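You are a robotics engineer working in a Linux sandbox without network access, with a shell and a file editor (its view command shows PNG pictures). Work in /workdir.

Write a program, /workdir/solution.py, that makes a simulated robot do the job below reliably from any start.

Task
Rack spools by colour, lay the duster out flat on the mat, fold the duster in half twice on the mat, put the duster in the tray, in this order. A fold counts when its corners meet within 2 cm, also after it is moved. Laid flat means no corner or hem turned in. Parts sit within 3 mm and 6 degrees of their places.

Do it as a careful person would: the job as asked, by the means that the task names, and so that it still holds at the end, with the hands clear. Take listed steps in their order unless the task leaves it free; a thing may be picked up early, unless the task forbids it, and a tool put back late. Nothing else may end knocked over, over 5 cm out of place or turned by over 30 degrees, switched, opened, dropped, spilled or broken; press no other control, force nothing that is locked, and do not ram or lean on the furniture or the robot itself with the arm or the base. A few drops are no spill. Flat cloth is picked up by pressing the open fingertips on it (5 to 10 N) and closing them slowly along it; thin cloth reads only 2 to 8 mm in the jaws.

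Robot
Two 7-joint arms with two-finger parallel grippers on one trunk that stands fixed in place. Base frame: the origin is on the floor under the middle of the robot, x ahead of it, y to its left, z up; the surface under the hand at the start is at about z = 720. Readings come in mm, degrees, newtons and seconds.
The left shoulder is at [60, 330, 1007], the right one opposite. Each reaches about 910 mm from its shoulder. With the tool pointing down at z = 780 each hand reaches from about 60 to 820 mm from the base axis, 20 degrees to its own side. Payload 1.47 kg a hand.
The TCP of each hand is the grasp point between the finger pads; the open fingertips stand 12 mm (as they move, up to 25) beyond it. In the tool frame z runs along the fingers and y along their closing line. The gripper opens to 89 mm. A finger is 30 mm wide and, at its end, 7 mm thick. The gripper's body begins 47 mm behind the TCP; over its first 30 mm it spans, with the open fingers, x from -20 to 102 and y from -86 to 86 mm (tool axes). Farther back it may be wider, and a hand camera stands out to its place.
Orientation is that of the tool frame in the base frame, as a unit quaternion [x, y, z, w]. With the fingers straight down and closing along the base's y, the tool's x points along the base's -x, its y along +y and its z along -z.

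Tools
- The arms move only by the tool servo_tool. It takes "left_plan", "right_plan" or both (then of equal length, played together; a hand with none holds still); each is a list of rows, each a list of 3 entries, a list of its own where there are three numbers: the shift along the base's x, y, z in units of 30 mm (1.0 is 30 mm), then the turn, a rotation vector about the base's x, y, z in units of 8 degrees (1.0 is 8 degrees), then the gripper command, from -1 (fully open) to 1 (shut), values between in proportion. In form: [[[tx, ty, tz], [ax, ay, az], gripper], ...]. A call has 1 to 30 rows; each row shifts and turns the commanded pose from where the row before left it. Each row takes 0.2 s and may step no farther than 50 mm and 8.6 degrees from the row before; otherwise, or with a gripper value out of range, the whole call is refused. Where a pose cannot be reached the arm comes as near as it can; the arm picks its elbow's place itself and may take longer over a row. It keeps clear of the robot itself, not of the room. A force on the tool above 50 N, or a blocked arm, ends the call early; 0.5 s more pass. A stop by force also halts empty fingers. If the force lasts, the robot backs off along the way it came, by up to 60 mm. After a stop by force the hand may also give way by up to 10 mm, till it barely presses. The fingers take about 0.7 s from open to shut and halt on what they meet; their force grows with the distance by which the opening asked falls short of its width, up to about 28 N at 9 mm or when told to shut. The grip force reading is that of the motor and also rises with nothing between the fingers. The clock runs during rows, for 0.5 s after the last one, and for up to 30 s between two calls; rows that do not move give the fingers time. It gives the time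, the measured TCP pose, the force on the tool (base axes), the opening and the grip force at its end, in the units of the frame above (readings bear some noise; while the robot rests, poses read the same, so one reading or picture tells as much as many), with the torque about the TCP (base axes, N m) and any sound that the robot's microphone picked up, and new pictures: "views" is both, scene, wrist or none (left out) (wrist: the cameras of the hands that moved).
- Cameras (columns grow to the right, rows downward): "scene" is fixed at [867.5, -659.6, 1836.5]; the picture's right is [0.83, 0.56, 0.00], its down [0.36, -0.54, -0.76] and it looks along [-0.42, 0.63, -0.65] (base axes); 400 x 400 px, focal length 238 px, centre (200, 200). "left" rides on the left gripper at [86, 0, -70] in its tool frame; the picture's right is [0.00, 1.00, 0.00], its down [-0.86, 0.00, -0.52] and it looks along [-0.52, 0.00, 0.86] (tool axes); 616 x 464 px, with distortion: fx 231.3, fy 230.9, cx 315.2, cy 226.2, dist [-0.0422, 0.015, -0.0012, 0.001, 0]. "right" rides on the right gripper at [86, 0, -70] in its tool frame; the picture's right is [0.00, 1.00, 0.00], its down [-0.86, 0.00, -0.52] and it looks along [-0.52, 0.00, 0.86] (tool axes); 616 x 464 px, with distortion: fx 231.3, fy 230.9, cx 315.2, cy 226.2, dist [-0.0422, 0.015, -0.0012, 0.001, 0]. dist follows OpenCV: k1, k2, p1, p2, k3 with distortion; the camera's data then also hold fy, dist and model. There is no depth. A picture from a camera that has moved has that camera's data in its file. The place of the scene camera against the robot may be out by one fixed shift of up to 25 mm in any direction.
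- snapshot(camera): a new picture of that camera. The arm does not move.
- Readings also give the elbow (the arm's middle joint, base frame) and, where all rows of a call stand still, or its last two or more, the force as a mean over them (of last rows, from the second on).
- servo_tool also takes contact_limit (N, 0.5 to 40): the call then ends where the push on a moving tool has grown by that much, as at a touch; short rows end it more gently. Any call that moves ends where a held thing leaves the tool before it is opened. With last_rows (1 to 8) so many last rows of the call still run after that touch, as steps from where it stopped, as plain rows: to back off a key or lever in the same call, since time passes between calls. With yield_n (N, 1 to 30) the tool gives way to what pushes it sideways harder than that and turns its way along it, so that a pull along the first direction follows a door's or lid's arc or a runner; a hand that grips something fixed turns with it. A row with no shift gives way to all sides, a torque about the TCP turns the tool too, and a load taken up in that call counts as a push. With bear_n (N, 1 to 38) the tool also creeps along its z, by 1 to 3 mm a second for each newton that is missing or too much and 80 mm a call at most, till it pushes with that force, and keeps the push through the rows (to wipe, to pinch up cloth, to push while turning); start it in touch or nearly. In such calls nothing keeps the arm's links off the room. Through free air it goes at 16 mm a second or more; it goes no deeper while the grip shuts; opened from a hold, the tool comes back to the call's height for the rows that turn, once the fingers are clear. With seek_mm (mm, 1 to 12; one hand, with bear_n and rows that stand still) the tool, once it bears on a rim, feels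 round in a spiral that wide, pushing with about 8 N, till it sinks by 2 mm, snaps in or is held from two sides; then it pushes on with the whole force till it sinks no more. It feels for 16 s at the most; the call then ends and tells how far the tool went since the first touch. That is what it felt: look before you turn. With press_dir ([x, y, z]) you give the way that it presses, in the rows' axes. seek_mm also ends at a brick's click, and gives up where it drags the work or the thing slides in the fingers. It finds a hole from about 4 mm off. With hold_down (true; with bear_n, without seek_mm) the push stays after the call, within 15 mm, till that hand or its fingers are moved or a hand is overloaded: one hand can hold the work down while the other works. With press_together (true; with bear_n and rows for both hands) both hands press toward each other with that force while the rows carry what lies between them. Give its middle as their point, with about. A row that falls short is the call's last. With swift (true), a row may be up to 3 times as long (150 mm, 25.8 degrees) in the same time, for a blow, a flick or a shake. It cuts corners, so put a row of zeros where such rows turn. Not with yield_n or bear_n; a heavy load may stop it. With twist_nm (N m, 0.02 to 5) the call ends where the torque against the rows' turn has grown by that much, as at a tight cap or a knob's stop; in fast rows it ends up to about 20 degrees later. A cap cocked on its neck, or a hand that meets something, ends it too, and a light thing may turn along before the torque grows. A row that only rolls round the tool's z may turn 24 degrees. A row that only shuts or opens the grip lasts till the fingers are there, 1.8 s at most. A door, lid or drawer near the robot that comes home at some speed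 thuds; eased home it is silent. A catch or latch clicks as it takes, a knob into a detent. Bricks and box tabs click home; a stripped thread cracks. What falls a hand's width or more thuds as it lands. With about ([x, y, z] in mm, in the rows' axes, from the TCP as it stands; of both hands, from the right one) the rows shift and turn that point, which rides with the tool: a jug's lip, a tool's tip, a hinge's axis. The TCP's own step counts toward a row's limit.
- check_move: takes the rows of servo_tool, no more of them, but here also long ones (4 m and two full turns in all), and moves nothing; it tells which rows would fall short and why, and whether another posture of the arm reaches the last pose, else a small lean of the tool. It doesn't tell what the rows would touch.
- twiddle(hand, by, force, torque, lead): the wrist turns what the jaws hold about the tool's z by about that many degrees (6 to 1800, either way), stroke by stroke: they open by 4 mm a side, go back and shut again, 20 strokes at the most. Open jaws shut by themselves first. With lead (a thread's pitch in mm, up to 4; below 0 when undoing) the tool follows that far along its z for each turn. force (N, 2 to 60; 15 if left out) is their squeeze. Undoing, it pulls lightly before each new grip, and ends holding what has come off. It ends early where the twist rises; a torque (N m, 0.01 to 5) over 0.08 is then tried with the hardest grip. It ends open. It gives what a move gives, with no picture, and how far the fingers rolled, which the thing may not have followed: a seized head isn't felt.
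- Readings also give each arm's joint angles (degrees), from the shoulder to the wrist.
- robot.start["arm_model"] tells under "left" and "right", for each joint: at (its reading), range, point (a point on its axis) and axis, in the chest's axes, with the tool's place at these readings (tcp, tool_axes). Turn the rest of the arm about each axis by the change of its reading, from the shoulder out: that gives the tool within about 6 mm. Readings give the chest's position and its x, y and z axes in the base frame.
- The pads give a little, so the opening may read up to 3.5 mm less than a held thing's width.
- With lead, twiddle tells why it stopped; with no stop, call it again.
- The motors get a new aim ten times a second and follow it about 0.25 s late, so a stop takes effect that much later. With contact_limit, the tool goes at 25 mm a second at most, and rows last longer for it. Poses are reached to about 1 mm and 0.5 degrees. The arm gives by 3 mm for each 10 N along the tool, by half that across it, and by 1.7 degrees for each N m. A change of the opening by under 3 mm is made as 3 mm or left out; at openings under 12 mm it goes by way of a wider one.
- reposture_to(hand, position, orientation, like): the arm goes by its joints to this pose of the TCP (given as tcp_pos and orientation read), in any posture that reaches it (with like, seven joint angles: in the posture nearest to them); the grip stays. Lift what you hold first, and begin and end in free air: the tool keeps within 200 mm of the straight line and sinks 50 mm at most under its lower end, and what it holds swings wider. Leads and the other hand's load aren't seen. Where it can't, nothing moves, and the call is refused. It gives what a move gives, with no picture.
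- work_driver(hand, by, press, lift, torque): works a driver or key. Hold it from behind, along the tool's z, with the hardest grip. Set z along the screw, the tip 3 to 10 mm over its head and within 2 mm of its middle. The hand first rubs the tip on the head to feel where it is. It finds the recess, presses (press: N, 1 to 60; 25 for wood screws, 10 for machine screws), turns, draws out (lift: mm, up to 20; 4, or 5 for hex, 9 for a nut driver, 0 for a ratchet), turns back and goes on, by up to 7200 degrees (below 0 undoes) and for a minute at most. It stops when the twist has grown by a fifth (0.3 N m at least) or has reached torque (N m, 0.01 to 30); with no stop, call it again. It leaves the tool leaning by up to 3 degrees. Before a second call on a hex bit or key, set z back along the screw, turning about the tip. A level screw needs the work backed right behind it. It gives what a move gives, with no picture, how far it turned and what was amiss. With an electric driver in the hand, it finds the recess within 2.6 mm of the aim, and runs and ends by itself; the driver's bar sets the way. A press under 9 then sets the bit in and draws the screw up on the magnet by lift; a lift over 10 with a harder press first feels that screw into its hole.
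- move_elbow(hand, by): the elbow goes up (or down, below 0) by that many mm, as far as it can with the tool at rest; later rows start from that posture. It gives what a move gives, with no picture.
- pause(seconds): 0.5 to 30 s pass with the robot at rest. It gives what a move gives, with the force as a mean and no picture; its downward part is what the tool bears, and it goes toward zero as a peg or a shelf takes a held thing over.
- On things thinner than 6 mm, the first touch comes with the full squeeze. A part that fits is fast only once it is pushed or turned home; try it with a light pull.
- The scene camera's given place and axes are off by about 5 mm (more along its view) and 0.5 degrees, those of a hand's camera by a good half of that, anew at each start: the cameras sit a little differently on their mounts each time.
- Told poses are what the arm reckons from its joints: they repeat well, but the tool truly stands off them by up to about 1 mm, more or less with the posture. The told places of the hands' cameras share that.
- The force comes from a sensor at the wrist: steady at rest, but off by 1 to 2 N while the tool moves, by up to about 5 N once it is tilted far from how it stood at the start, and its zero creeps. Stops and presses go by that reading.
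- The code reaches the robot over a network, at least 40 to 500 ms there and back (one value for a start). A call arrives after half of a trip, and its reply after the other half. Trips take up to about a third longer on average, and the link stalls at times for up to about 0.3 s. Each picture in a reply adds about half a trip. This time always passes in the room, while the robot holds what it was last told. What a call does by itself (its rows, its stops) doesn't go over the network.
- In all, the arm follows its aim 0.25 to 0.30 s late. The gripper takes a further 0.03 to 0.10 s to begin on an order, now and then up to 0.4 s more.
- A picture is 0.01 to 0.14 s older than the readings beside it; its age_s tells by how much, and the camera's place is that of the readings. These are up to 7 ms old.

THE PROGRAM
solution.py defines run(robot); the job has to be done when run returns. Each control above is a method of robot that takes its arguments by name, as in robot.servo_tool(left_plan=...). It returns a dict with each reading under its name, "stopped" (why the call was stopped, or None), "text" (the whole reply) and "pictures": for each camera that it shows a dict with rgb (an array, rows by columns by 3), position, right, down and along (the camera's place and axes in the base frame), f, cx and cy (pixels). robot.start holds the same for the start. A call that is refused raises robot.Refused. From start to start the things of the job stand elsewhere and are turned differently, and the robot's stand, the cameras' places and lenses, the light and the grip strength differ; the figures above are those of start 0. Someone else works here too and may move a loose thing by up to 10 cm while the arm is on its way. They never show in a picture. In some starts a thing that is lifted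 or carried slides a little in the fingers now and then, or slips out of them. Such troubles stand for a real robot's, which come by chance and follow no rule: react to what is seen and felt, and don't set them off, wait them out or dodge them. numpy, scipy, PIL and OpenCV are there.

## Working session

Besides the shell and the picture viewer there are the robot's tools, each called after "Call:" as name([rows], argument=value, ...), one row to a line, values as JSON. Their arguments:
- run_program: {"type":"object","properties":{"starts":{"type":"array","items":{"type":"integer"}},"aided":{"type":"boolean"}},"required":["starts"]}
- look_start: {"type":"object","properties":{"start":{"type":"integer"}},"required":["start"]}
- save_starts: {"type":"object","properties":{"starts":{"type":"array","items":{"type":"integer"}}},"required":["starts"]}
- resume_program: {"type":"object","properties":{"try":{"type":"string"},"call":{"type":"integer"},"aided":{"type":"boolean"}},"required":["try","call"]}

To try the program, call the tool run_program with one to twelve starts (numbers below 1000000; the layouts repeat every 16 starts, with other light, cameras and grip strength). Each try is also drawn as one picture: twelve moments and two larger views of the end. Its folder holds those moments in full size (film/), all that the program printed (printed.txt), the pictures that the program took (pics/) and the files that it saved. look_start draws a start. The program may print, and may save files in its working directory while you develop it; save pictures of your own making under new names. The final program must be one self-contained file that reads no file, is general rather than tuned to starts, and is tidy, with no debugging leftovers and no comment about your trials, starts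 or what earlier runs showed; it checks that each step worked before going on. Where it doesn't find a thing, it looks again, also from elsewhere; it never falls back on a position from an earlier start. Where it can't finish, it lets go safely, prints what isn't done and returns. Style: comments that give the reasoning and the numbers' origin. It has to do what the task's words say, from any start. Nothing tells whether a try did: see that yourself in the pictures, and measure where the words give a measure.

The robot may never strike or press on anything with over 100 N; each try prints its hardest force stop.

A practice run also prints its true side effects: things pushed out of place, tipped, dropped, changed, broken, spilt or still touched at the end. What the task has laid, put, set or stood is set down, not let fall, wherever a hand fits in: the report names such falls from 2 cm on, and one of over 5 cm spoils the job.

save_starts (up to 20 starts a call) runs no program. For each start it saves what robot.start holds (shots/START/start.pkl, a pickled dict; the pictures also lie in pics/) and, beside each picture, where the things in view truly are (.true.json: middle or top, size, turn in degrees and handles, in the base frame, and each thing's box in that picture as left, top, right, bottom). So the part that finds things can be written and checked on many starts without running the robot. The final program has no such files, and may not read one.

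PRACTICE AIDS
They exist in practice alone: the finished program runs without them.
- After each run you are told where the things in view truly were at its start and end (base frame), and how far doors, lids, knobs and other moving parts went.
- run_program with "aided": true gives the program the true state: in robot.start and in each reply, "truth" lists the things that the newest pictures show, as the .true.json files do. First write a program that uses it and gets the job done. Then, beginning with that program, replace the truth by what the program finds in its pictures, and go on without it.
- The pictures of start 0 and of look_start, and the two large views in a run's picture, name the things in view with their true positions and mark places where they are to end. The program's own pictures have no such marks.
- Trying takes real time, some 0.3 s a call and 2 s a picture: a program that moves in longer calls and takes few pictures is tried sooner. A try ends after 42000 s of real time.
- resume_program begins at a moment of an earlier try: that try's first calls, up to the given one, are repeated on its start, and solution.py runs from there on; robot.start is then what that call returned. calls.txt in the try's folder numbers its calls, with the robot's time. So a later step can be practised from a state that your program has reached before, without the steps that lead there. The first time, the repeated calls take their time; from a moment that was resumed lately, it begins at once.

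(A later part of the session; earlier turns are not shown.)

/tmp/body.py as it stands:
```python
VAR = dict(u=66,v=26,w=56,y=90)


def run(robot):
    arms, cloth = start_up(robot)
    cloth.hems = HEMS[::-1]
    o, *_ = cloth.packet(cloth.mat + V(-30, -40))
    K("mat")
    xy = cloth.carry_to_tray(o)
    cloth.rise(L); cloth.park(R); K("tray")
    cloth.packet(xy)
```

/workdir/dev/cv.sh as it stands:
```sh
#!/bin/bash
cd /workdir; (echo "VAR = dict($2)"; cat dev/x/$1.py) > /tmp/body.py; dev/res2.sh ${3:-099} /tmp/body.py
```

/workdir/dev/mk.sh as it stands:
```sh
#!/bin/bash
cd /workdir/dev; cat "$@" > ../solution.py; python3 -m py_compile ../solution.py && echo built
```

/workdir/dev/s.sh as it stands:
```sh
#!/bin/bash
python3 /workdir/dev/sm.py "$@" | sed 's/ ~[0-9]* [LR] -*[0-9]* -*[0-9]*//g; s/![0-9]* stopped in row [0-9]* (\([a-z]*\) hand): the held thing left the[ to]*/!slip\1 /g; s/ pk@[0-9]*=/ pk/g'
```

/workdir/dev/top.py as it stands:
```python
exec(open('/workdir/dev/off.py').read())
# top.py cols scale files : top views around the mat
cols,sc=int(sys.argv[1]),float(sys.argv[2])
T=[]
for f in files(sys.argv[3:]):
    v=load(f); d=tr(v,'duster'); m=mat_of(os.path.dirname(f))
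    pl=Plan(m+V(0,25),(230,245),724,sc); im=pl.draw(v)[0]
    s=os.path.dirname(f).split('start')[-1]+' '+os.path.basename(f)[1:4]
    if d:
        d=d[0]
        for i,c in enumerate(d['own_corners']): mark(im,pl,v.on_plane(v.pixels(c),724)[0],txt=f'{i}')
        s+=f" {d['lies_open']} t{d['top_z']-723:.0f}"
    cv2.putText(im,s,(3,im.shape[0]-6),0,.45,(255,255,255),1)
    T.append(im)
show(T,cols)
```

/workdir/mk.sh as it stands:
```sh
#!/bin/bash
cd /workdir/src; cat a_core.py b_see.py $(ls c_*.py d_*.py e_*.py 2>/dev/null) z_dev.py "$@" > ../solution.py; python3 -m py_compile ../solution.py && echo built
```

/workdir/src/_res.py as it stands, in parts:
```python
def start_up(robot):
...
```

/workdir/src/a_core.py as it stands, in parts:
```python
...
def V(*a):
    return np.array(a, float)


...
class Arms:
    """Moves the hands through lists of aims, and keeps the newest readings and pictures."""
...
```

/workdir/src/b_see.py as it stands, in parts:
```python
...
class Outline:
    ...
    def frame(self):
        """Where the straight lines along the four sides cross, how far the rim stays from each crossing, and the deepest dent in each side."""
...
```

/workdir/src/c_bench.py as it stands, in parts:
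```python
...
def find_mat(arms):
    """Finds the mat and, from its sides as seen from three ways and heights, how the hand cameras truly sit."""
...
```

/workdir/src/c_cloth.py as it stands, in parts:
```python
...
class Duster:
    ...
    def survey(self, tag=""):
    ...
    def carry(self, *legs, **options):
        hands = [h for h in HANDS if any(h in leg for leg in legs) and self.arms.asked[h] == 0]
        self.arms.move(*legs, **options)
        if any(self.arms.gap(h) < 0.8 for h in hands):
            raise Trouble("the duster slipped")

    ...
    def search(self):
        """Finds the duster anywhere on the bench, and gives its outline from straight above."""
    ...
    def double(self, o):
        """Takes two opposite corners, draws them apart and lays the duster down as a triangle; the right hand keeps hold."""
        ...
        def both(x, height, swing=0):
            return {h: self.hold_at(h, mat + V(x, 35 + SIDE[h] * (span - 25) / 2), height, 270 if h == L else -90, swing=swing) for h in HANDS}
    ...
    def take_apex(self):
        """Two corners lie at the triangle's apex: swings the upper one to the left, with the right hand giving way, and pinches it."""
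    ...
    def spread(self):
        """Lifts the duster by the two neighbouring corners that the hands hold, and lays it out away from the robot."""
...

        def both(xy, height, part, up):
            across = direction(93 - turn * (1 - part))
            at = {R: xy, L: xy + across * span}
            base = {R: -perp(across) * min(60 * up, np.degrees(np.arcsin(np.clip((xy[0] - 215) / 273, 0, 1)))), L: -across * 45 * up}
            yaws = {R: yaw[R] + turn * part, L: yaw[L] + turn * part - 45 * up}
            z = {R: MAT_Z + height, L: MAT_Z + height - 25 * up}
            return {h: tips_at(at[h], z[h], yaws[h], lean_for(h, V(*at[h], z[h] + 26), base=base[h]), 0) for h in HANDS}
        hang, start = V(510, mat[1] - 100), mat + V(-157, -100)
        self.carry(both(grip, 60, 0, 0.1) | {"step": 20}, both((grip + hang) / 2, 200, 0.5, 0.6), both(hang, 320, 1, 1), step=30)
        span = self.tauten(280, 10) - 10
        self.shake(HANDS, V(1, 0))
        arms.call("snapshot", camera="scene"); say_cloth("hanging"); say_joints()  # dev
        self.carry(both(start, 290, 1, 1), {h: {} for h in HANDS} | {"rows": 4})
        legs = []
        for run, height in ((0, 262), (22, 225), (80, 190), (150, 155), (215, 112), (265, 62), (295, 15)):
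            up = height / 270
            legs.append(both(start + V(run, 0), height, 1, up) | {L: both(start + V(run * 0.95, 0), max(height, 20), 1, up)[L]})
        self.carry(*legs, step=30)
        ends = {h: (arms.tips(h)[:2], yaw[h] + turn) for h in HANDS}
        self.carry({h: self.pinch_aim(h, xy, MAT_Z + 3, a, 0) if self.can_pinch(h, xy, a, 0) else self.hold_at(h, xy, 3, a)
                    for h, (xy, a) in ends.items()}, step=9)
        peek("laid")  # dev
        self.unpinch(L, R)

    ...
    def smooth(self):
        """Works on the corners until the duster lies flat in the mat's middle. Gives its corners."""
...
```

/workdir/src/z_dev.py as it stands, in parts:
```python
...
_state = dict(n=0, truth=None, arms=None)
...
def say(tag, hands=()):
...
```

```bash
cd /workdir && for s in 167 172 175; do grep -B3 -m1 "hanging" runs/160_start$s/log.txt | cut -c1-100; done; cat dev/res2.sh; ls dev/x
```

```text
[116 t=323] pinch w48 | l [521, 90, 749] y98 l0,-0 F[-3.2, -0.9, 6.9] g2.1
   ! 118 stopped in row 4 (left hand): the force on the tool changed by as much as was asked; the co
[118 t=328] taut | l [498, 167, 1044] y91 l2,-45 F[0.3, -0.8, -5.1] g2.1 | r [487, -80, 1069] y-43 l
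[122 t=337] hanging open 0.16 top 1077 [[485,149,785],[556,-42,847],[516,-90,1071],[516,136,1016]]
[123 t=309] pinch w48 | l [627, 50, 749] y99 l-0,-0 F[-2.2, 0.0, 6.2] g3.2
   ! 125 stopped in row 6 (left hand): the force on the tool changed by as much as was asked; the co
[125 t=315] taut | l [496, 117, 1042] y90 l2,-44 F[0.3, 0.1, 0.1] g2.3 | r [487, -134, 1069] y-44 l6
[129 t=323] hanging open 0.18 top 1077 [[511,97,780],[487,-181,864],[508,-146,1077],[504,79,1018]]
[132 t=328] pinch w48 | l [516, 63, 749] y102 l0,-0 F[-3.1, -0.6, 7.5] g3.0
   ! 134 stopped in row 6 (left hand): the force on the tool changed by as much as was asked; the co
[134 t=334] taut | l [497, 122, 1044] y91 l2,-45 F[-0.3, -1.5, 0.9] g1.9 | r [488, -135, 1068] y-46 
[138 t=343] hanging open 0.2 top 1074 [[510,95,786],[512,-167,888],[514,-147,1074],[516,91,1017]]
#!/bin/bash
# res2.sh RUN body.py : solution for resume_program on any start of that run (calibration picked by the lens)
cd /workdir
python3 - "$@" <<'P'
import sys,re,glob,json
r,body=sys.argv[1:3]; T={}
for d in glob.glob(f'runs/{r}_start*'):
    L=open(d+'/log.txt').read()
    c=eval(re.search(r'calibration (\[.*?\])',L).group(1)); t=[float(x) for x in re.search(r'\] tray \[(.*?)\]',L).group(1).split()]
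    T[int(d.split('start')[-1])]=(c,t,json.load(open(sorted(glob.glob(d+'/p*_scene.json'))[0]))['position']) if glob.glob(d+'/p*_scene.json') else (c,t,[0,0,0])
def key(tr): return tr
T=[(c,t,key(tr)) for c,t,tr in T.values()]
open('src/_res.py','w').write(f'''

def start_up(robot):
    arms = Arms(robot)
    _state["arms"] = arms
    arms.call("snapshot", camera="scene")
    now = V(*arms.pictures["scene"]["position"])
    c, t, _ = min({T}, key=lambda e: norm(now - e[2]))
    q = V(*c)
    log("calibration", q.tolist())
    arms.mount = dict(zip(HANDS, q[:12].reshape(2, 6)))
    cloth = Duster(arms, q[12:])
    cloth.tray = V(*t)
    say(f"tray {{cloth.tray}}")
    arms.rack = [V(cloth.mat[0] + dx, cloth.mat[1] - 230, 790) for dx in (-150, 160)]
    return arms, cloth


def K(tag):
    _state["arms"].call("snapshot", camera="scene")
    d = truth("duster")[0]
    c = np.array(d["own_corners"])
    say(f"* {{tag}} {{np.linalg.norm(c[:, None] - c, axis=2).max():.0f}} top{{d['top_z'] - 723:.0f}} " + str((c - c[np.argmin(c[:, 2])]).round().astype(int).tolist()).replace(" ", ""))
'''+open(body).read())
P
./mk.sh _res.py
a1.py
b1.py
c1.py
c2.py
c3.py
c4.py
c5.py
c6.py
c7.py
c8.py
f1.py
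h1.py
k1.py
k2.py
l1.py
p1.py
t2.py
t3.py
u1.py
u2.py
u3.py
w1.py
w2.py
```

```bash
cd /workdir && python3 - <<'E'
s=open('src/c_cloth.py').read()
s=s.replace('''        hang, start = V(510, mat[1] - 100), mat + V(-157, -100)
''','''        back = VAR.get("back", 0)
        hang, start = V(510, mat[1] - 100), mat + V(-157 - back, -100)
''')
s=s.replace('''(215, 112), (265, 62), (295, 15)):
            up = height / 270
            legs.append(both(start + V(run, 0), height, 1, up) | {L: both(start + V(run * 0.95, 0), max(height, 20), 1, up)[L]})
        self.carry(*legs, step=30)''','''(215, 112), (215 + back, 112), (265 + back, 62), (295 + back, 15)):
            up = height / 270
            legs.append(both(start + V(run, 0), height, 1, up) | {L: both(start + V(run - 15 * (1 - up), 0), max(height, 20), 1, up)[L]})
        self.carry(*legs, step=VAR.get("step", 30))''')
open('src/c_cloth.py','w').write(s)
E
cat > dev/x/s1.py <<'E'


def report(cloth):
    o = cloth.survey("smooth 0")
    q, gaps, dents = o.frame()
    say(f"* gaps {gaps.round()} dents {dents.round()}")
    return o


def run(robot):
    arms, cloth = start_up(robot)
    cloth.spread()
    report(cloth)
E
dev/cv.sh s1 "back=115" 160
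```

```text
built
```

Call:
resume_program(try="160_start172", call=123, aided=true)

```text
start 172: the program ran to its end; ended at 348 s after 17 calls; force stops 0; side effects: none; picture: runs/161_start172/film.png
truly, at the start (base frame, mm): spool middle [524.0, -502.0, 746.0], turned 170.0 degrees; spool middle [422.0, -362.0, 746.0], turned 12.0 degrees; spool middle [653.0, -490.0, 746.0], turned 109.0 degrees; spool middle [504.0, -366.0, 746.0], turned -61.0 degrees; spool middle [428.0, -486.0, 746.0], turned 125.0 degrees; spool middle [584.0, -378.0, 746.0], turned 11.0 degrees; duster middle [454.0, 280.0, 735.0], its own corners [[513.0, 380.0, 721.0], [459.0, 303.0, 721.0], [409.0, 265.0, 746.0], [532.0, 311.0, 721.0]], 30% lying open; mat top [600.0, -25.0, 723.0], turned -90.0 degrees; duster tray top [730.0, 300.0, 724.0], turned -90.0 degrees; spool rack middle [605.0, -255.0, 749.0], turned -90.0 degrees
truly, at the end (base frame, mm): spool middle [449.0, -255.0, 764.0], turned 169.0 degrees; spool middle [511.0, -255.0, 764.0], turned 13.0 degrees; spool middle [574.0, -255.0, 764.0], turned 108.0 degrees; spool middle [636.0, -255.0, 764.0], turned -61.0 degrees; spool middle [697.0, -255.0, 764.0], turned 125.0 degrees; spool middle [760.0, -255.0, 764.0], turned 12.0 degrees; duster middle [622.0, -12.0, 726.0], its own corners [[469.0, 123.0, 726.0], [531.0, -167.0, 724.0], [749.0, -148.0, 733.0], [737.0, 113.0, 724.0]], 84% lying open; mat top [600.0, -25.0, 723.0], turned -90.0 degrees; duster tray top [730.0, 300.0, 724.0], turned -90.0 degrees; spool rack middle [605.0, -255.0, 749.0], turned -90.0 degrees; tray middle [730.0, 300.0, 731.0], turned -90.0 degrees
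```

```bash
cd /workdir; cut -c1-150 runs/161_start172/log.txt | tail -n +3; python3 dev/top.py 4 1.25 160s172:138r 161s172:99r
```

```text
   ! 4 stopped in row 5 (left hand): the force on the tool changed by as much as was asked; the commanded pose now lies on the row's line, as far alon
[4 t=316] taut | l [497, 117, 1043] y91 l3,-45 F[0.0, -0.4, 0.2] g2.3 | r [487, -133, 1069] y-44 l60,3 F[-0.3, 0.8, 0.0] g2.3
[8 t=324] hanging open 0.19 top 1078 [[503,99,781],[503,-171,863],[508,-145,1078],[506,80,1019]]
   joints [51, -10, -39, 123, 44, 59, -99] [30, -28, -2, 146, -81, 23, -41]
[12 t=333] laid open 0.83 top 760 [[469,123,726],[531,-167,724],[757,-143,739],[725,102,723]]
[14 t=339] unpinch | l [714, 96, 747] y135 l0,-0 F[0.4, 0.7, 5.6] g49.9 | r [738, -125, 746] y-44 l2,-1 F[-0.8, 0.6, 4.8] g49.9
[17 t=348] LOOK smooth 0 area 65.6 open 0.84 top 751 [[469,123,726],[531,-167,724],[749,-148,733],[737,113,724]]
[17 t=348] * gaps [ 7.  1. 17. 11.] dents [ 7. 17. 13.  8.]
```

View /workdir/dev/v/a.png

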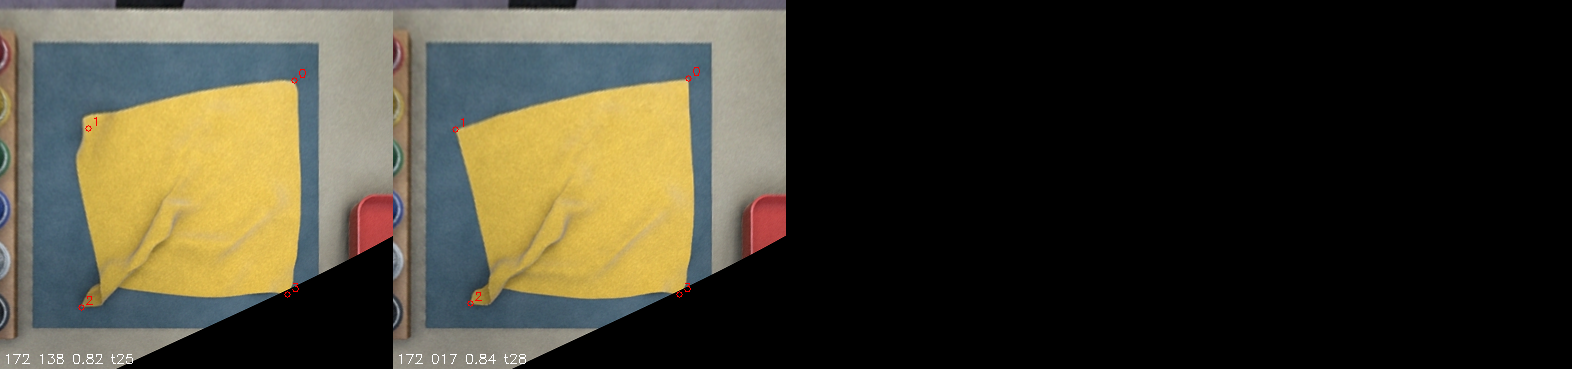

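```bash
cd /workdir && python3 - <<'E'
s=open('src/c_cloth.py').read()
s=s.replace('''        back = VAR.get("back", 0)
''','''        back = min(130, mat[0] - 385)
''').replace('VAR.get("step", 30)','30')
open('src/c_cloth.py','w').write(s)
E
cat > src/r11.py <<'E'


def run(robot):
    arms = Arms(robot)
    _state["arms"] = arms  # dev
    mat = find_mat(arms)
    duster = Duster(arms, mat)
    arms.rack = [V(mat[0] + dx, mat[1] - 230, 790) for dx in (-150, 160)]
    try:
        duster.double(duster.search())
        duster.take_apex()
        duster.spread()
        duster.smooth()
        say("FLAT")
    except Trouble as trouble:
        say("TROUBLE " + str(trouble), HANDS)
E
./mk.sh r11.py
```

```text
built
```

Call:
run_program(starts=[167,168,169,170,179,172,173,180,175,176,177,182], aided=true)

```text
start 167: the program ran to its end; ended at 364 s after 144 calls; force stops 0; side effects: none; picture: runs/162_start167/film.png
truly, at the start (base frame, mm): spool middle [483.0, -452.0, 746.0], turned 108.0 degrees; spool middle [353.0, -293.0, 746.0], turned 57.0 degrees; spool middle [713.0, -294.0, 746.0], turned 6.0 degrees; spool middle [509.0, -341.0, 746.0], turned 80.0 degrees; spool middle [339.0, -384.0, 746.0], turned -34.0 degrees; spool middle [633.0, -335.0, 746.0], turned -97.0 degrees; duster middle [392.0, 336.0, 736.0], its own corners [[381.0, 451.0, 721.0], [368.0, 342.0, 721.0], [392.0, 291.0, 771.0], [406.0, 389.0, 721.0]], 31% lying open; mat top [500.0, 25.0, 723.0], turned -90.0 degrees; duster tray top [630.0, 350.0, 724.0], turned -90.0 degrees; spool rack middle [505.0, -205.0, 749.0], turned -90.0 degrees; tray middle [630.0, 350.0, 731.0], turned -90.0 degrees
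truly, at the end (base frame, mm): spool middle [483.0, -452.0, 746.0], turned 108.0 degrees; spool middle [353.0, -293.0, 746.0], turned 57.0 degrees; spool middle [713.0, -294.0, 746.0], turned 6.0 degrees; spool middle [509.0, -341.0, 746.0], turned 80.0 degrees; spool middle [339.0, -384.0, 746.0], turned -34.0 degrees; spool middle [633.0, -335.0, 746.0], turned -97.0 degrees; duster middle [522.0, 43.0, 724.0], its own corners [[379.0, 188.0, 726.0], [389.0, -110.0, 724.0], [665.0, -100.0, 725.0], [656.0, 195.0, 725.0]], 100% lying open; mat top [500.0, 25.0, 723.0], turned -90.0 degrees; duster tray top [630.0, 350.0, 724.0], turned -90.0 degrees; spool rack middle [505.0, -205.0, 749.0], turned -90.0 degrees; tray middle [630.0, 350.0, 731.0], turned -90.0 degrees

start 168: the program ran to its end; ended at 311 s after 126 calls; force stops 0; side effects: none; picture: runs/162_start168/film.png
truly, at the start (base frame, mm): spool middle [644.0, -417.0, 746.0], turned -157.0 degrees; spool middle [454.0, -283.0, 746.0], turned 86.0 degrees; spool middle [756.0, -411.0, 746.0], turned -52.0 degrees; spool middle [586.0, -322.0, 746.0], turned -12.0 degrees; spool middle [454.0, -362.0, 746.0], turned -89.0 degrees; spool middle [745.0, -305.0, 746.0], turned 12.0 degrees; duster middle [458.0, 367.0, 737.0], its own corners [[512.0, 455.0, 721.0], [474.0, 385.0, 721.0], [469.0, 346.0, 742.0], [512.0, 395.0, 721.0]], 29% lying open; mat top [600.0, 25.0, 723.0], turned -90.0 degrees; duster tray top [730.0, 350.0, 724.0], turned -90.0 degrees; spool rack middle [605.0, -205.0, 749.0], turned -90.0 degrees
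truly, at the end (base frame, mm): spool middle [644.0, -417.0, 746.0], turned -157.0 degrees; spool middle [454.0, -283.0, 746.0], turned 86.0 degrees; spool middle [756.0, -411.0, 746.0], turned -52.0 degrees; spool middle [586.0, -322.0, 746.0], turned -12.0 degrees; spool middle [454.0, -362.0, 746.0], turned -89.0 degrees; spool middle [745.0, -305.0, 746.0], turned 12.0 degrees; duster middle [623.0, 42.0, 724.0], its own corners [[466.0, 168.0, 724.0], [761.0, 189.0, 729.0], [779.0, -83.0, 728.0], [490.0, -106.0, 734.0]], 99% lying open; mat top [600.0, 25.0, 723.0], turned -90.0 degrees; duster tray top [730.0, 350.0, 724.0], turned -90.0 degrees; spool rack middle [605.0, -205.0, 749.0], turned -90.0 degrees; tray middle [730.0, 350.0, 731.0], turned -90.0 degrees

start 169: the program ran to its end; ended at 396 s after 176 calls; force stops 0; side effects: none; picture: runs/162_start169/film.png
truly, at the start (base frame, mm): spool middle [570.0, -417.0, 746.0], turned -19.0 degrees; spool middle [474.0, -346.0, 746.0], turned -55.0 degrees; spool middle [717.0, -467.0, 746.0], turned -45.0 degrees; spool middle [600.0, -326.0, 746.0], turned -2.0 degrees; spool middle [454.0, -445.0, 746.0], turned 10.0 degrees; spool middle [667.0, -346.0, 746.0], turned 19.0 degrees; duster middle [468.0, 258.0, 735.0], its own corners [[476.0, 380.0, 721.0], [443.0, 270.0, 721.0], [436.0, 210.0, 731.0], [517.0, 299.0, 721.0]], 33% lying open; mat top [600.0, -25.0, 723.0], turned -90.0 degrees; duster tray top [730.0, 300.0, 724.0], turned -90.0 degrees; spool rack middle [605.0, -255.0, 749.0], turned -90.0 degrees; tray middle [730.0, 300.0, 731.0], turned -90.0 degrees
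truly, at the end (base frame, mm): spool middle [570.0, -417.0, 746.0], turned -19.0 degrees; spool middle [474.0, -346.0, 746.0], turned -55.0 degrees; spool middle [717.0, -467.0, 746.0], turned -45.0 degrees; spool middle [600.0, -326.0, 746.0], turned -2.0 degrees; spool middle [454.0, -445.0, 746.0], turned 10.0 degrees; spool middle [667.0, -346.0, 746.0], turned 19.0 degrees; duster middle [625.0, -25.0, 725.0], its own corners [[498.0, 124.0, 732.0], [485.0, -103.0, 724.0], [743.0, -147.0, 724.0], [769.0, 107.0, 724.0]], 88% lying open; mat top [600.0, -25.0, 723.0], turned -90.0 degrees; duster tray top [730.0, 300.0, 724.0], turned -90.0 degrees; spool rack middle [605.0, -255.0, 749.0], turned -90.0 degrees; tray middle [730.0, 300.0, 731.0], turned -90.0 degrees

start 170: the program ran to its end; ended at 384 s after 139 calls; force stops 0; side effects: none; picture: runs/162_start170/film.png
truly, at the start (base frame, mm): spool middle [609.0, -655.0, 746.0], turned 136.0 degrees; spool middle [555.0, -522.0, 746.0], turned 24.0 degrees; spool middle [749.0, -522.0, 746.0], turned -54.0 degrees; spool middle [621.0, -441.0, 746.0], turned -47.0 degrees; spool middle [431.0, -492.0, 746.0], turned 68.0 degrees; spool middle [746.0, -436.0, 746.0], turned -6.0 degrees; duster middle [477.0, 170.0, 737.0], its own corners [[490.0, 282.0, 721.0], [451.0, 180.0, 721.0], [462.0, 145.0, 766.0], [538.0, 214.0, 721.0]], 27% lying open; mat top [600.0, -125.0, 723.0], turned -90.0 degrees; duster tray top [730.0, 200.0, 724.0], turned -90.0 degrees; spool rack middle [605.0, -355.0, 749.0], turned -90.0 degrees; tray middle [730.0, 200.0, 731.0], turned -90.0 degrees
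truly, at the end (base frame, mm): spool middle [609.0, -655.0, 746.0], turned 136.0 degrees; spool middle [555.0, -522.0, 746.0], turned 24.0 degrees; spool middle [749.0, -522.0, 746.0], turned -54.0 degrees; spool middle [621.0, -441.0, 746.0], turned -47.0 degrees; spool middle [431.0, -492.0, 746.0], turned 68.0 degrees; spool middle [746.0, -436.0, 746.0], turned -6.0 degrees; duster middle [639.0, -97.0, 725.0], its own corners [[504.0, 50.0, 724.0], [506.0, -245.0, 724.0], [777.0, -229.0, 726.0], [685.0, -35.0, 737.0]], 91% lying open; mat top [600.0, -125.0, 723.0], turned -90.0 degrees; duster tray top [730.0, 200.0, 724.0], turned -90.0 degrees; spool rack middle [605.0, -355.0, 749.0], turned -90.0 degrees; tray middle [730.0, 200.0, 731.0], turned -90.0 degrees

start 179: the program ran to its end; ended at 190 s after 79 calls; force stops 0; side effects: none; picture: runs/162_start179/film.png
truly, at the start (base frame, mm): spool middle [563.0, -403.0, 746.0], turned -93.0 degrees; spool middle [347.0, -368.0, 746.0], turned 15.0 degrees; spool middle [748.0, -323.0, 746.0], turned -6.0 degrees; spool middle [472.0, -347.0, 746.0], turned -165.0 degrees; spool middle [420.0, -489.0, 746.0], turned -128.0 degrees; spool middle [665.0, -339.0, 746.0], turned 116.0 degrees; duster middle [406.0, 361.0, 737.0], its own corners [[440.0, 469.0, 721.0], [406.0, 383.0, 720.0], [395.0, 326.0, 755.0], [460.0, 416.0, 721.0]], 24% lying open; mat top [500.0, -25.0, 723.0], turned -90.0 degrees; duster tray top [630.0, 300.0, 724.0], turned -90.0 degrees; spool rack middle [505.0, -255.0, 749.0], turned -90.0 degrees; tray middle [630.0, 300.0, 731.0], turned -90.0 degrees
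truly, at the end (base frame, mm): spool middle [563.0, -403.0, 746.0], turned -93.0 degrees; spool middle [347.0, -368.0, 746.0], turned 15.0 degrees; spool middle [748.0, -323.0, 746.0], turned -6.0 degrees; spool middle [472.0, -347.0, 746.0], turned -165.0 degrees; spool middle [420.0, -489.0, 746.0], turned -128.0 degrees; spool middle [665.0, -339.0, 746.0], turned 116.0 degrees; duster middle [516.0, -3.0, 724.0], its own corners [[374.0, 140.0, 728.0], [385.0, -158.0, 724.0], [661.0, -140.0, 724.0], [650.0, 147.0, 730.0]], 100% lying open; mat top [500.0, -25.0, 723.0], turned -90.0 degrees; duster tray top [630.0, 300.0, 724.0], turned -90.0 degrees; spool rack middle [505.0, -255.0, 749.0], turned -90.0 degrees; tray middle [630.0, 300.0, 731.0], turned -90.0 degrees

start 172: the program ran to its end; ended at 360 s after 144 calls; force stops 0; side effects: none; picture: runs/162_start172/film.png
truly, at the start (base frame, mm): spool middle [524.0, -502.0, 746.0], turned 170.0 degrees; spool middle [422.0, -362.0, 746.0], turned 12.0 degrees; spool middle [653.0, -490.0, 746.0], turned 109.0 degrees; spool middle [504.0, -366.0, 746.0], turned -61.0 degrees; spool middle [428.0, -486.0, 746.0], turned 125.0 degrees; spool middle [584.0, -378.0, 746.0], turned 11.0 degrees; duster middle [454.0, 280.0, 735.0], its own corners [[513.0, 380.0, 721.0], [459.0, 303.0, 721.0], [409.0, 265.0, 746.0], [532.0, 311.0, 721.0]], 30% lying open; mat top [600.0, -25.0, 723.0], turned -90.0 degrees; duster tray top [730.0, 300.0, 724.0], turned -90.0 degrees; spool rack middle [605.0, -255.0, 749.0], turned -90.0 degrees
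truly, at the end (base frame, mm): spool middle [524.0, -502.0, 746.0], turned 170.0 degrees; spool middle [422.0, -362.0, 746.0], turned 12.0 degrees; spool middle [653.0, -490.0, 746.0], turned 109.0 degrees; spool middle [504.0, -366.0, 746.0], turned -61.0 degrees; spool middle [428.0, -486.0, 746.0], turned 125.0 degrees; spool middle [584.0, -378.0, 746.0], turned 11.0 degrees; duster middle [627.0, -3.0, 724.0], its own corners [[484.0, 141.0, 729.0], [496.0, -157.0, 724.0], [773.0, -145.0, 724.0], [760.0, 146.0, 726.0]], 100% lying open; mat top [600.0, -25.0, 723.0], turned -90.0 degrees; duster tray top [730.0, 300.0, 724.0], turned -90.0 degrees; spool rack middle [605.0, -255.0, 749.0], turned -90.0 degrees; tray middle [730.0, 300.0, 731.0], turned -90.0 degrees

start 173: the program ran to its end; ended at 267 s after 112 calls; force stops 0; side effects: none; picture: runs/162_start173/film.png
truly, at the start (base frame, mm): spool middle [540.0, -363.0, 746.0], turned 7.0 degrees; spool middle [358.0, -316.0, 746.0], turned 118.0 degrees; spool middle [572.0, -438.0, 746.0], turned -66.0 degrees; spool middle [498.0, -274.0, 746.0], turned -142.0 degrees; spool middle [447.0, -437.0, 746.0], turned -47.0 degrees; spool middle [586.0, -250.0, 746.0], turned 7.0 degrees; duster middle [414.0, 389.0, 736.0], its own corners [[478.0, 479.0, 721.0], [427.0, 399.0, 721.0], [417.0, 363.0, 734.0], [473.0, 433.0, 721.0]], 29% lying open; mat top [550.0, 75.0, 723.0], turned -90.0 degrees; duster tray top [680.0, 400.0, 724.0], turned -90.0 degrees; tray middle [680.0, 400.0, 731.0], turned -90.0 degrees; spool rack middle [555.0, -155.0, 749.0], turned -90.0 degrees
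truly, at the end (base frame, mm): spool middle [540.0, -363.0, 746.0], turned 7.0 degrees; spool middle [358.0, -316.0, 746.0], turned 118.0 degrees; spool middle [572.0, -438.0, 746.0], turned -66.0 degrees; spool middle [498.0, -274.0, 746.0], turned -142.0 degrees; spool middle [447.0, -437.0, 746.0], turned -47.0 degrees; spool middle [586.0, -250.0, 746.0], turned 7.0 degrees; duster middle [551.0, 91.0, 724.0], its own corners [[411.0, 236.0, 724.0], [414.0, -61.0, 724.0], [690.0, -54.0, 724.0], [688.0, 242.0, 724.0]], 100% lying open; mat top [550.0, 75.0, 723.0], turned -90.0 degrees; duster tray top [680.0, 400.0, 724.0], turned -90.0 degrees; spool rack middle [555.0, -155.0, 749.0], turned -90.0 degrees; tray middle [680.0, 400.0, 731.0], turned -90.0 degrees

start 180: the program ran to its end; ended at 350 s after 136 calls; force stops 0; side effects: none; picture: runs/162_start180/film.png
truly, at the start (base frame, mm): spool middle [510.0, -461.0, 746.0], turned 159.0 degrees; spool middle [386.0, -313.0, 746.0], turned -1.0 degrees; spool middle [672.0, -303.0, 746.0], turned -86.0 degrees; spool middle [484.0, -289.0, 746.0], turned 120.0 degrees; spool middle [366.0, -381.0, 746.0], turned 179.0 degrees; spool middle [589.0, -316.0, 746.0], turned 19.0 degrees; duster middle [408.0, 374.0, 735.0], its own corners [[455.0, 475.0, 721.0], [380.0, 384.0, 721.0], [398.0, 354.0, 762.0], [457.0, 437.0, 721.0]], 29% lying open; mat top [500.0, 25.0, 723.0], turned -90.0 degrees; duster tray top [630.0, 350.0, 724.0], turned -90.0 degrees; spool rack middle [505.0, -205.0, 749.0], turned -90.0 degrees; tray middle [630.0, 350.0, 731.0], turned -90.0 degrees
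truly, at the end (base frame, mm): spool middle [510.0, -461.0, 746.0], turned 159.0 degrees; spool middle [386.0, -313.0, 746.0], turned -1.0 degrees; spool middle [672.0, -303.0, 746.0], turned -86.0 degrees; spool middle [484.0, -289.0, 746.0], turned 120.0 degrees; spool middle [366.0, -381.0, 746.0], turned 179.0 degrees; spool middle [589.0, -316.0, 746.0], turned 19.0 degrees; duster middle [499.0, 36.0, 724.0], its own corners [[359.0, 183.0, 724.0], [362.0, -116.0, 724.0], [640.0, -110.0, 724.0], [634.0, 185.0, 728.0]], 100% lying open; mat top [500.0, 25.0, 723.0], turned -90.0 degrees; duster tray top [630.0, 350.0, 724.0], turned -90.0 degrees; spool rack middle [505.0, -205.0, 749.0], turned -90.0 degrees; tray middle [630.0, 350.0, 731.0], turned -90.0 degrees

start 175: the program ran to its end; ended at 258 s after 102 calls; force stops 0; side effects: none; picture: runs/162_start175/film.png
truly, at the start (base frame, mm): spool middle [458.0, -488.0, 746.0], turned 79.0 degrees; spool middle [419.0, -404.0, 746.0], turned 165.0 degrees; spool middle [568.0, -450.0, 746.0], turned -171.0 degrees; spool middle [492.0, -329.0, 746.0], turned 93.0 degrees; spool middle [341.0, -398.0, 746.0], turned 22.0 degrees; spool middle [645.0, -333.0, 746.0], turned 13.0 degrees; duster middle [389.0, 299.0, 732.0], its own corners [[390.0, 417.0, 721.0], [367.0, 319.0, 721.0], [354.0, 245.0, 726.0], [460.0, 329.0, 721.0]], 36% lying open; mat top [500.0, -25.0, 723.0], turned -90.0 degrees; duster tray top [630.0, 300.0, 724.0], turned -90.0 degrees; spool rack middle [505.0, -255.0, 749.0], turned -90.0 degrees; tray middle [630.0, 300.0, 731.0], turned -90.0 degrees
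truly, at the end (base frame, mm): spool middle [458.0, -488.0, 746.0], turned 79.0 degrees; spool middle [419.0, -404.0, 746.0], turned 165.0 degrees; spool middle [568.0, -450.0, 746.0], turned -171.0 degrees; spool middle [492.0, -329.0, 746.0], turned 93.0 degrees; spool middle [341.0, -398.0, 746.0], turned 22.0 degrees; spool middle [645.0, -333.0, 746.0], turned 13.0 degrees; duster middle [507.0, -12.0, 724.0], its own corners [[360.0, 126.0, 731.0], [384.0, -169.0, 724.0], [654.0, -149.0, 724.0], [636.0, 138.0, 724.0]], 99% lying open; mat top [500.0, -25.0, 723.0], turned -90.0 degrees; duster tray top [630.0, 300.0, 724.0], turned -90.0 degrees; spool rack middle [505.0, -255.0, 749.0], turned -90.0 degrees; tray middle [630.0, 300.0, 731.0], turned -90.0 degrees

start 176: the program ran to its end; ended at 216 s after 79 calls; force stops 0; side effects: none; picture: runs/162_start176/film.png
truly, at the start (base frame, mm): spool middle [555.0, -374.0, 746.0], turned -101.0 degrees; spool middle [434.0, -334.0, 746.0], turned -98.0 degrees; spool middle [573.0, -455.0, 746.0], turned 7.0 degrees; spool middle [548.0, -297.0, 746.0], turned 128.0 degrees; spool middle [487.0, -427.0, 746.0], turned 179.0 degrees; spool middle [679.0, -333.0, 746.0], turned 95.0 degrees; duster middle [516.0, 349.0, 737.0], its own corners [[547.0, 467.0, 721.0], [516.0, 372.0, 720.0], [438.0, 277.0, 721.0], [550.0, 338.0, 721.0]], 26% lying open; mat top [600.0, 25.0, 723.0], turned -90.0 degrees; duster tray top [730.0, 350.0, 724.0], turned -90.0 degrees; spool rack middle [605.0, -205.0, 749.0], turned -90.0 degrees
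truly, at the end (base frame, mm): spool middle [555.0, -374.0, 746.0], turned -101.0 degrees; spool middle [434.0, -334.0, 746.0], turned -98.0 degrees; spool middle [573.0, -455.0, 746.0], turned 7.0 degrees; spool middle [548.0, -297.0, 746.0], turned 128.0 degrees; spool middle [487.0, -427.0, 746.0], turned 179.0 degrees; spool middle [679.0, -333.0, 746.0], turned 95.0 degrees; duster middle [612.0, 39.0, 724.0], its own corners [[467.0, 176.0, 733.0], [486.0, -121.0, 724.0], [758.0, -99.0, 724.0], [742.0, 193.0, 724.0]], 100% lying open; mat top [600.0, 25.0, 723.0], turned -90.0 degrees; duster tray top [730.0, 350.0, 724.0], turned -90.0 degrees; spool rack middle [605.0, -205.0, 749.0], turned -90.0 degrees; tray middle [730.0, 350.0, 731.0], turned -90.0 degrees

start 177: the program ran to its end; ended at 384 s after 149 calls; force stops 0; side effects: none; picture: runs/162_start177/film.png
truly, at the start (base frame, mm): spool middle [497.0, -447.0, 746.0], turned 165.0 degrees; spool middle [385.0, -355.0, 746.0], turned -16.0 degrees; spool middle [783.0, -370.0, 746.0], turned -13.0 degrees; spool middle [495.0, -372.0, 746.0], turned -16.0 degrees; spool middle [385.0, -494.0, 746.0], turned 31.0 degrees; spool middle [656.0, -367.0, 746.0], turned 25.0 degrees; duster middle [410.0, 348.0, 737.0], its own corners [[468.0, 441.0, 721.0], [402.0, 365.0, 721.0], [420.0, 306.0, 767.0], [471.0, 401.0, 721.0]], 31% lying open; mat top [550.0, -25.0, 723.0], turned -90.0 degrees; duster tray top [680.0, 300.0, 724.0], turned -90.0 degrees; spool rack middle [555.0, -255.0, 749.0], turned -90.0 degrees; tray middle [680.0, 300.0, 731.0], turned -90.0 degrees
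truly, at the end (base frame, mm): spool middle [497.0, -447.0, 746.0], turned 165.0 degrees; spool middle [385.0, -355.0, 746.0], turned -16.0 degrees; spool middle [783.0, -370.0, 746.0], turned -13.0 degrees; spool middle [495.0, -372.0, 746.0], turned -16.0 degrees; spool middle [385.0, -494.0, 746.0], turned 31.0 degrees; spool middle [656.0, -367.0, 746.0], turned 25.0 degrees; duster middle [583.0, -28.0, 724.0], its own corners [[432.0, 104.0, 731.0], [461.0, -191.0, 724.0], [701.0, -155.0, 724.0], [705.0, 135.0, 729.0]], 99% lying open; mat top [550.0, -25.0, 723.0], turned -90.0 degrees; duster tray top [680.0, 300.0, 724.0], turned -90.0 degrees; spool rack middle [555.0, -255.0, 749.0], turned -90.0 degrees; tray middle [680.0, 300.0, 731.0], turned -90.0 degrees

start 182: the program ran to its end; ended at 256 s after 100 calls; force stops 0; side effects: none; picture: runs/162_start182/film.png
truly, at the start (base frame, mm): spool middle [538.0, -297.0, 746.0], turned 76.0 degrees; spool middle [386.0, -131.0, 746.0], turned 117.0 degrees; spool middle [701.0, -138.0, 746.0], turned -4.0 degrees; spool middle [538.0, -93.0, 746.0], turned -4.0 degrees; spool middle [434.0, -238.0, 746.0], turned 172.0 degrees; spool middle [615.0, -104.0, 746.0], turned -5.0 degrees; duster middle [411.0, 517.0, 736.0], its own corners [[448.0, 635.0, 721.0], [405.0, 545.0, 721.0], [372.0, 500.0, 722.0], [468.0, 520.0, 721.0]], 27% lying open; mat top [550.0, 225.0, 723.0], turned -90.0 degrees; duster tray top [680.0, 550.0, 724.0], turned -90.0 degrees; spool rack middle [555.0, -5.0, 749.0], turned -90.0 degrees
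truly, at the end (base frame, mm): spool middle [538.0, -297.0, 746.0], turned 76.0 degrees; spool middle [386.0, -131.0, 746.0], turned 117.0 degrees; spool middle [701.0, -138.0, 746.0], turned -4.0 degrees; spool middle [538.0, -93.0, 746.0], turned -4.0 degrees; spool middle [434.0, -238.0, 746.0], turned 172.0 degrees; spool middle [615.0, -104.0, 746.0], turned -5.0 degrees; duster middle [571.0, 246.0, 724.0], its own corners [[426.0, 386.0, 734.0], [442.0, 90.0, 724.0], [716.0, 103.0, 724.0], [701.0, 396.0, 730.0]], 100% lying open; mat top [550.0, 225.0, 723.0], turned -90.0 degrees; duster tray top [680.0, 550.0, 724.0], turned -90.0 degrees; spool rack middle [555.0, -5.0, 749.0], turned -90.0 degrees; tray middle [680.0, 550.0, 731.0], turned -90.0 degrees
```

```bash
cd /workdir; dev/s.sh 162 | sed -E 's/=[0-9.]+\/f/:/g'; for d in runs/162*; do grep -m1 hanging $d/log.txt | sed 's/.*top//' ; done
```

```text
== 167:
  @10 .31 g2.1 len363 g2.8 span393 tri@42 adv15 adv30 g2.4 @79:22 p02un @87:9 p13 @95:9 p02un @103:8 p13 @111:8 p02un @120:7 p13 @128:7 p02un @136:7 p13 @144:3 FLAT
== 168:
  @10 .29 g1.9 len299 g0.0 g2.9 len368 g2.9 span391 tri@57 adv16 adv33 g1.9 @94:25 p02un @102:9 p13 @110:6 p02un @118:6 p13 @126:3 FLAT
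== 169:
  @10 .33 g1.9 len363 g3.2 span392 tri@42 adv25 adv40 g2.6 @79:21 p02un @87:19 p13 @96:19 p02un @104:21 p13 @112:15 p02un @120:16 p03 @128:11 p13 @136:11 p02un @144:12 p13 @152:11 p02un @160:15 p13 @168:15 p02un @176:12 X(duster does not come flat)
== 170:
  @9 .27 g2.9 len382 g2.4 span396 tri@41 adv37 g2.4 @71:24 p02un @79:20 pbend1 @85:18 proll2 @93:47 p02un @101:14 psweep2 @109:17 p02un @117:19 p13 @125:15 pbend2 @131:15 pbend2 !slipleft @139:61 X(duster does not come flat)
== 172:
  @10 .3 g2.3 len371 g2.3 span392 tri@42 adv19 adv40 g2.8 @79:24 p02un @87:15 p13 @95:14 p02un @103:13 p13 @111:14 p02un @119:12 p13 @128:11 p02un @136:10 p13 @144:5 FLAT
== 173:
  @10 .29 g2.0 len376 g2.3 span389 tri@43 adv29 adv45 g2.9 @80:21 p02un @88:9 p13 @96:9 p02un @104:7 p03 @112:3 FLAT
== 175:
  @10 .36 g2.2 len362 g3.0 span397 tri@42 adv30 adv44 g2.2 @80:13 p02un @88:14 p02un @96:5 pbend1 @102:4 FLAT
== 176:
  @10 .26 g2.1 len363 g2.3 span395 tri@42 adv35 g2.1 @71:16 p02un @79:4 FLAT
== 177:
  @10 .31 g2.0 len357 g2.8 span375 span391 tri@46 adv35 g4.0 @76:33 p02un @84:21 psweep1 @92:16 p1un3 @100:17 p02un @108:14 psweep1 @116:14 p1un3 @124:14 proll1 @132:23 p1un3 @141:13 p02un @149:14 X(duster does not come flat)
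== 179:
  @10 .24 g2.0 len377 g2.4 span399 tri@42 adv32 g2.0 @71:10 p02un @79:4 FLAT
== 180:
  @10 .29 g2.0 len379 g2.3 span400 tri@42 adv31 g2.9 @71:22 p02un @79:16 proll2 @87:45 p02un @95:11 p13 @103:11 p02un @112:11 p02un @120:6 p03 @128:10 p02un @136:2 FLAT
== 182:
  @9 .27 g1.6 g2.3 len341 g2.0 span379 tri@47 adv18 adv33 g2.3 @84:17 p02un @92:7 p13 @100:2 FLAT
 1080 [[507,159,778],[521,-127,822],[497,-97,1080],[504,112,1018]]
 1070 [[519,130,763],[509,110,1019],[518,-98,1070],[517,-103,831]]
 1068 [[500,95,773],[556,-171,833],[484,-123,1062],[504,76,1017]]
 1078 [[510,14,779],[515,-265,848],[499,-242,1078],[499,-18,1016]]
 1079 [[492,109,782],[518,-158,820],[512,-152,1079],[520,80,1016]]
 1076 [[498,206,780],[530,-68,856],[513,-48,1076],[499,196,1017]]
 1070 [[504,113,773],[524,-172,826],[519,-142,1066],[503,96,1019]]
 1075 [[497,156,775],[548,-91,826],[509,-96,1075],[502,137,1019]]
 1080 [[483,89,782],[549,-108,858],[513,-137,1066],[516,92,1011]]
 1073 [[512,133,780],[512,-159,822],[516,-141,1073],[519,108,1021]]
 1073 [[508,167,777],[496,-120,840],[509,-91,1073],[498,160,1027]]
 1072 [[503,361,784],[486,79,854],[517,92,1072],[514,342,1030]]
```

```bash
cd /workdir && python3 dev/top.py 6 1.5 162s169:79r,96r,128r,176r 162s172:95r,128r 162s177:76l,84l,149l 162s170:71r,85r,109l; grep -A1 -E "^\[(96|104|128|136) .*LOOK" runs/162_start169/log.txt | grep sides | cut -c1-170;  grep -A1 -E "^\[(95|103|111) .*LOOK" runs/162_start172/log.txt | grep sides | cut -c1-170
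```

```text
[96 t=232] sides [267. 266. 271. 235.] dent [10.  3.  2.  1.] gaps [2. 4. 2. 0.] lifts [17.  3. -2.  6.] angles [124. 131. 113. 114.] skew -31 off [-30.   3.] fault 18.9
[104 t=248] sides [258. 274. 275. 231.] dent [6. 3. 1. 2.] gaps [0. 1. 6. 1.] lifts [10.  1. -2.  8.] angles [117. 119. 115. 119.] skew 6 off [-43.  -8.] fault 21.1
[128 t=297] sides [275. 254. 268. 255.] dent [1. 1. 2. 1.] gaps [7. 0. 3. 0.] lifts [ 3.  5. -2.  8.] angles [132. 105. 114. 119.] skew 14 off [-4. 14.] fault 11.4
[136 t=314] sides [272. 251. 269. 256.] dent [3. 1. 2. 1.] gaps [7. 2. 2. 0.] lifts [11.  2. -2.  6.] angles [130. 123. 111. 107.] skew 3 off [-7. 16.] fault 11.0
[95 t=253] sides [265. 288. 271. 292.] dent [ 2. 14.  1.  2.] gaps [1. 2. 2. 1.] lifts [-1. -2.  1.  4.] angles [114. 103. 116. 100.] skew 0 off [-19.  -4.] fault 13.6
[103 t=271] sides [267. 293. 272. 291.] dent [ 2. 13.  1.  1.] gaps [2. 3. 3. 1.] lifts [-1. -2.  1.  4.] angles [115. 110. 117. 105.] skew 13 off [-23.  -5.] fault 12.7
[111 t=288] sides [267. 292. 272. 292.] dent [ 3. 14.  2.  2.] gaps [2. 4. 2. 1.] lifts [-1. -2.  2.  4.] angles [111. 112. 117. 104.] skew 6 off [-23.  -6.] fault 13.5
```

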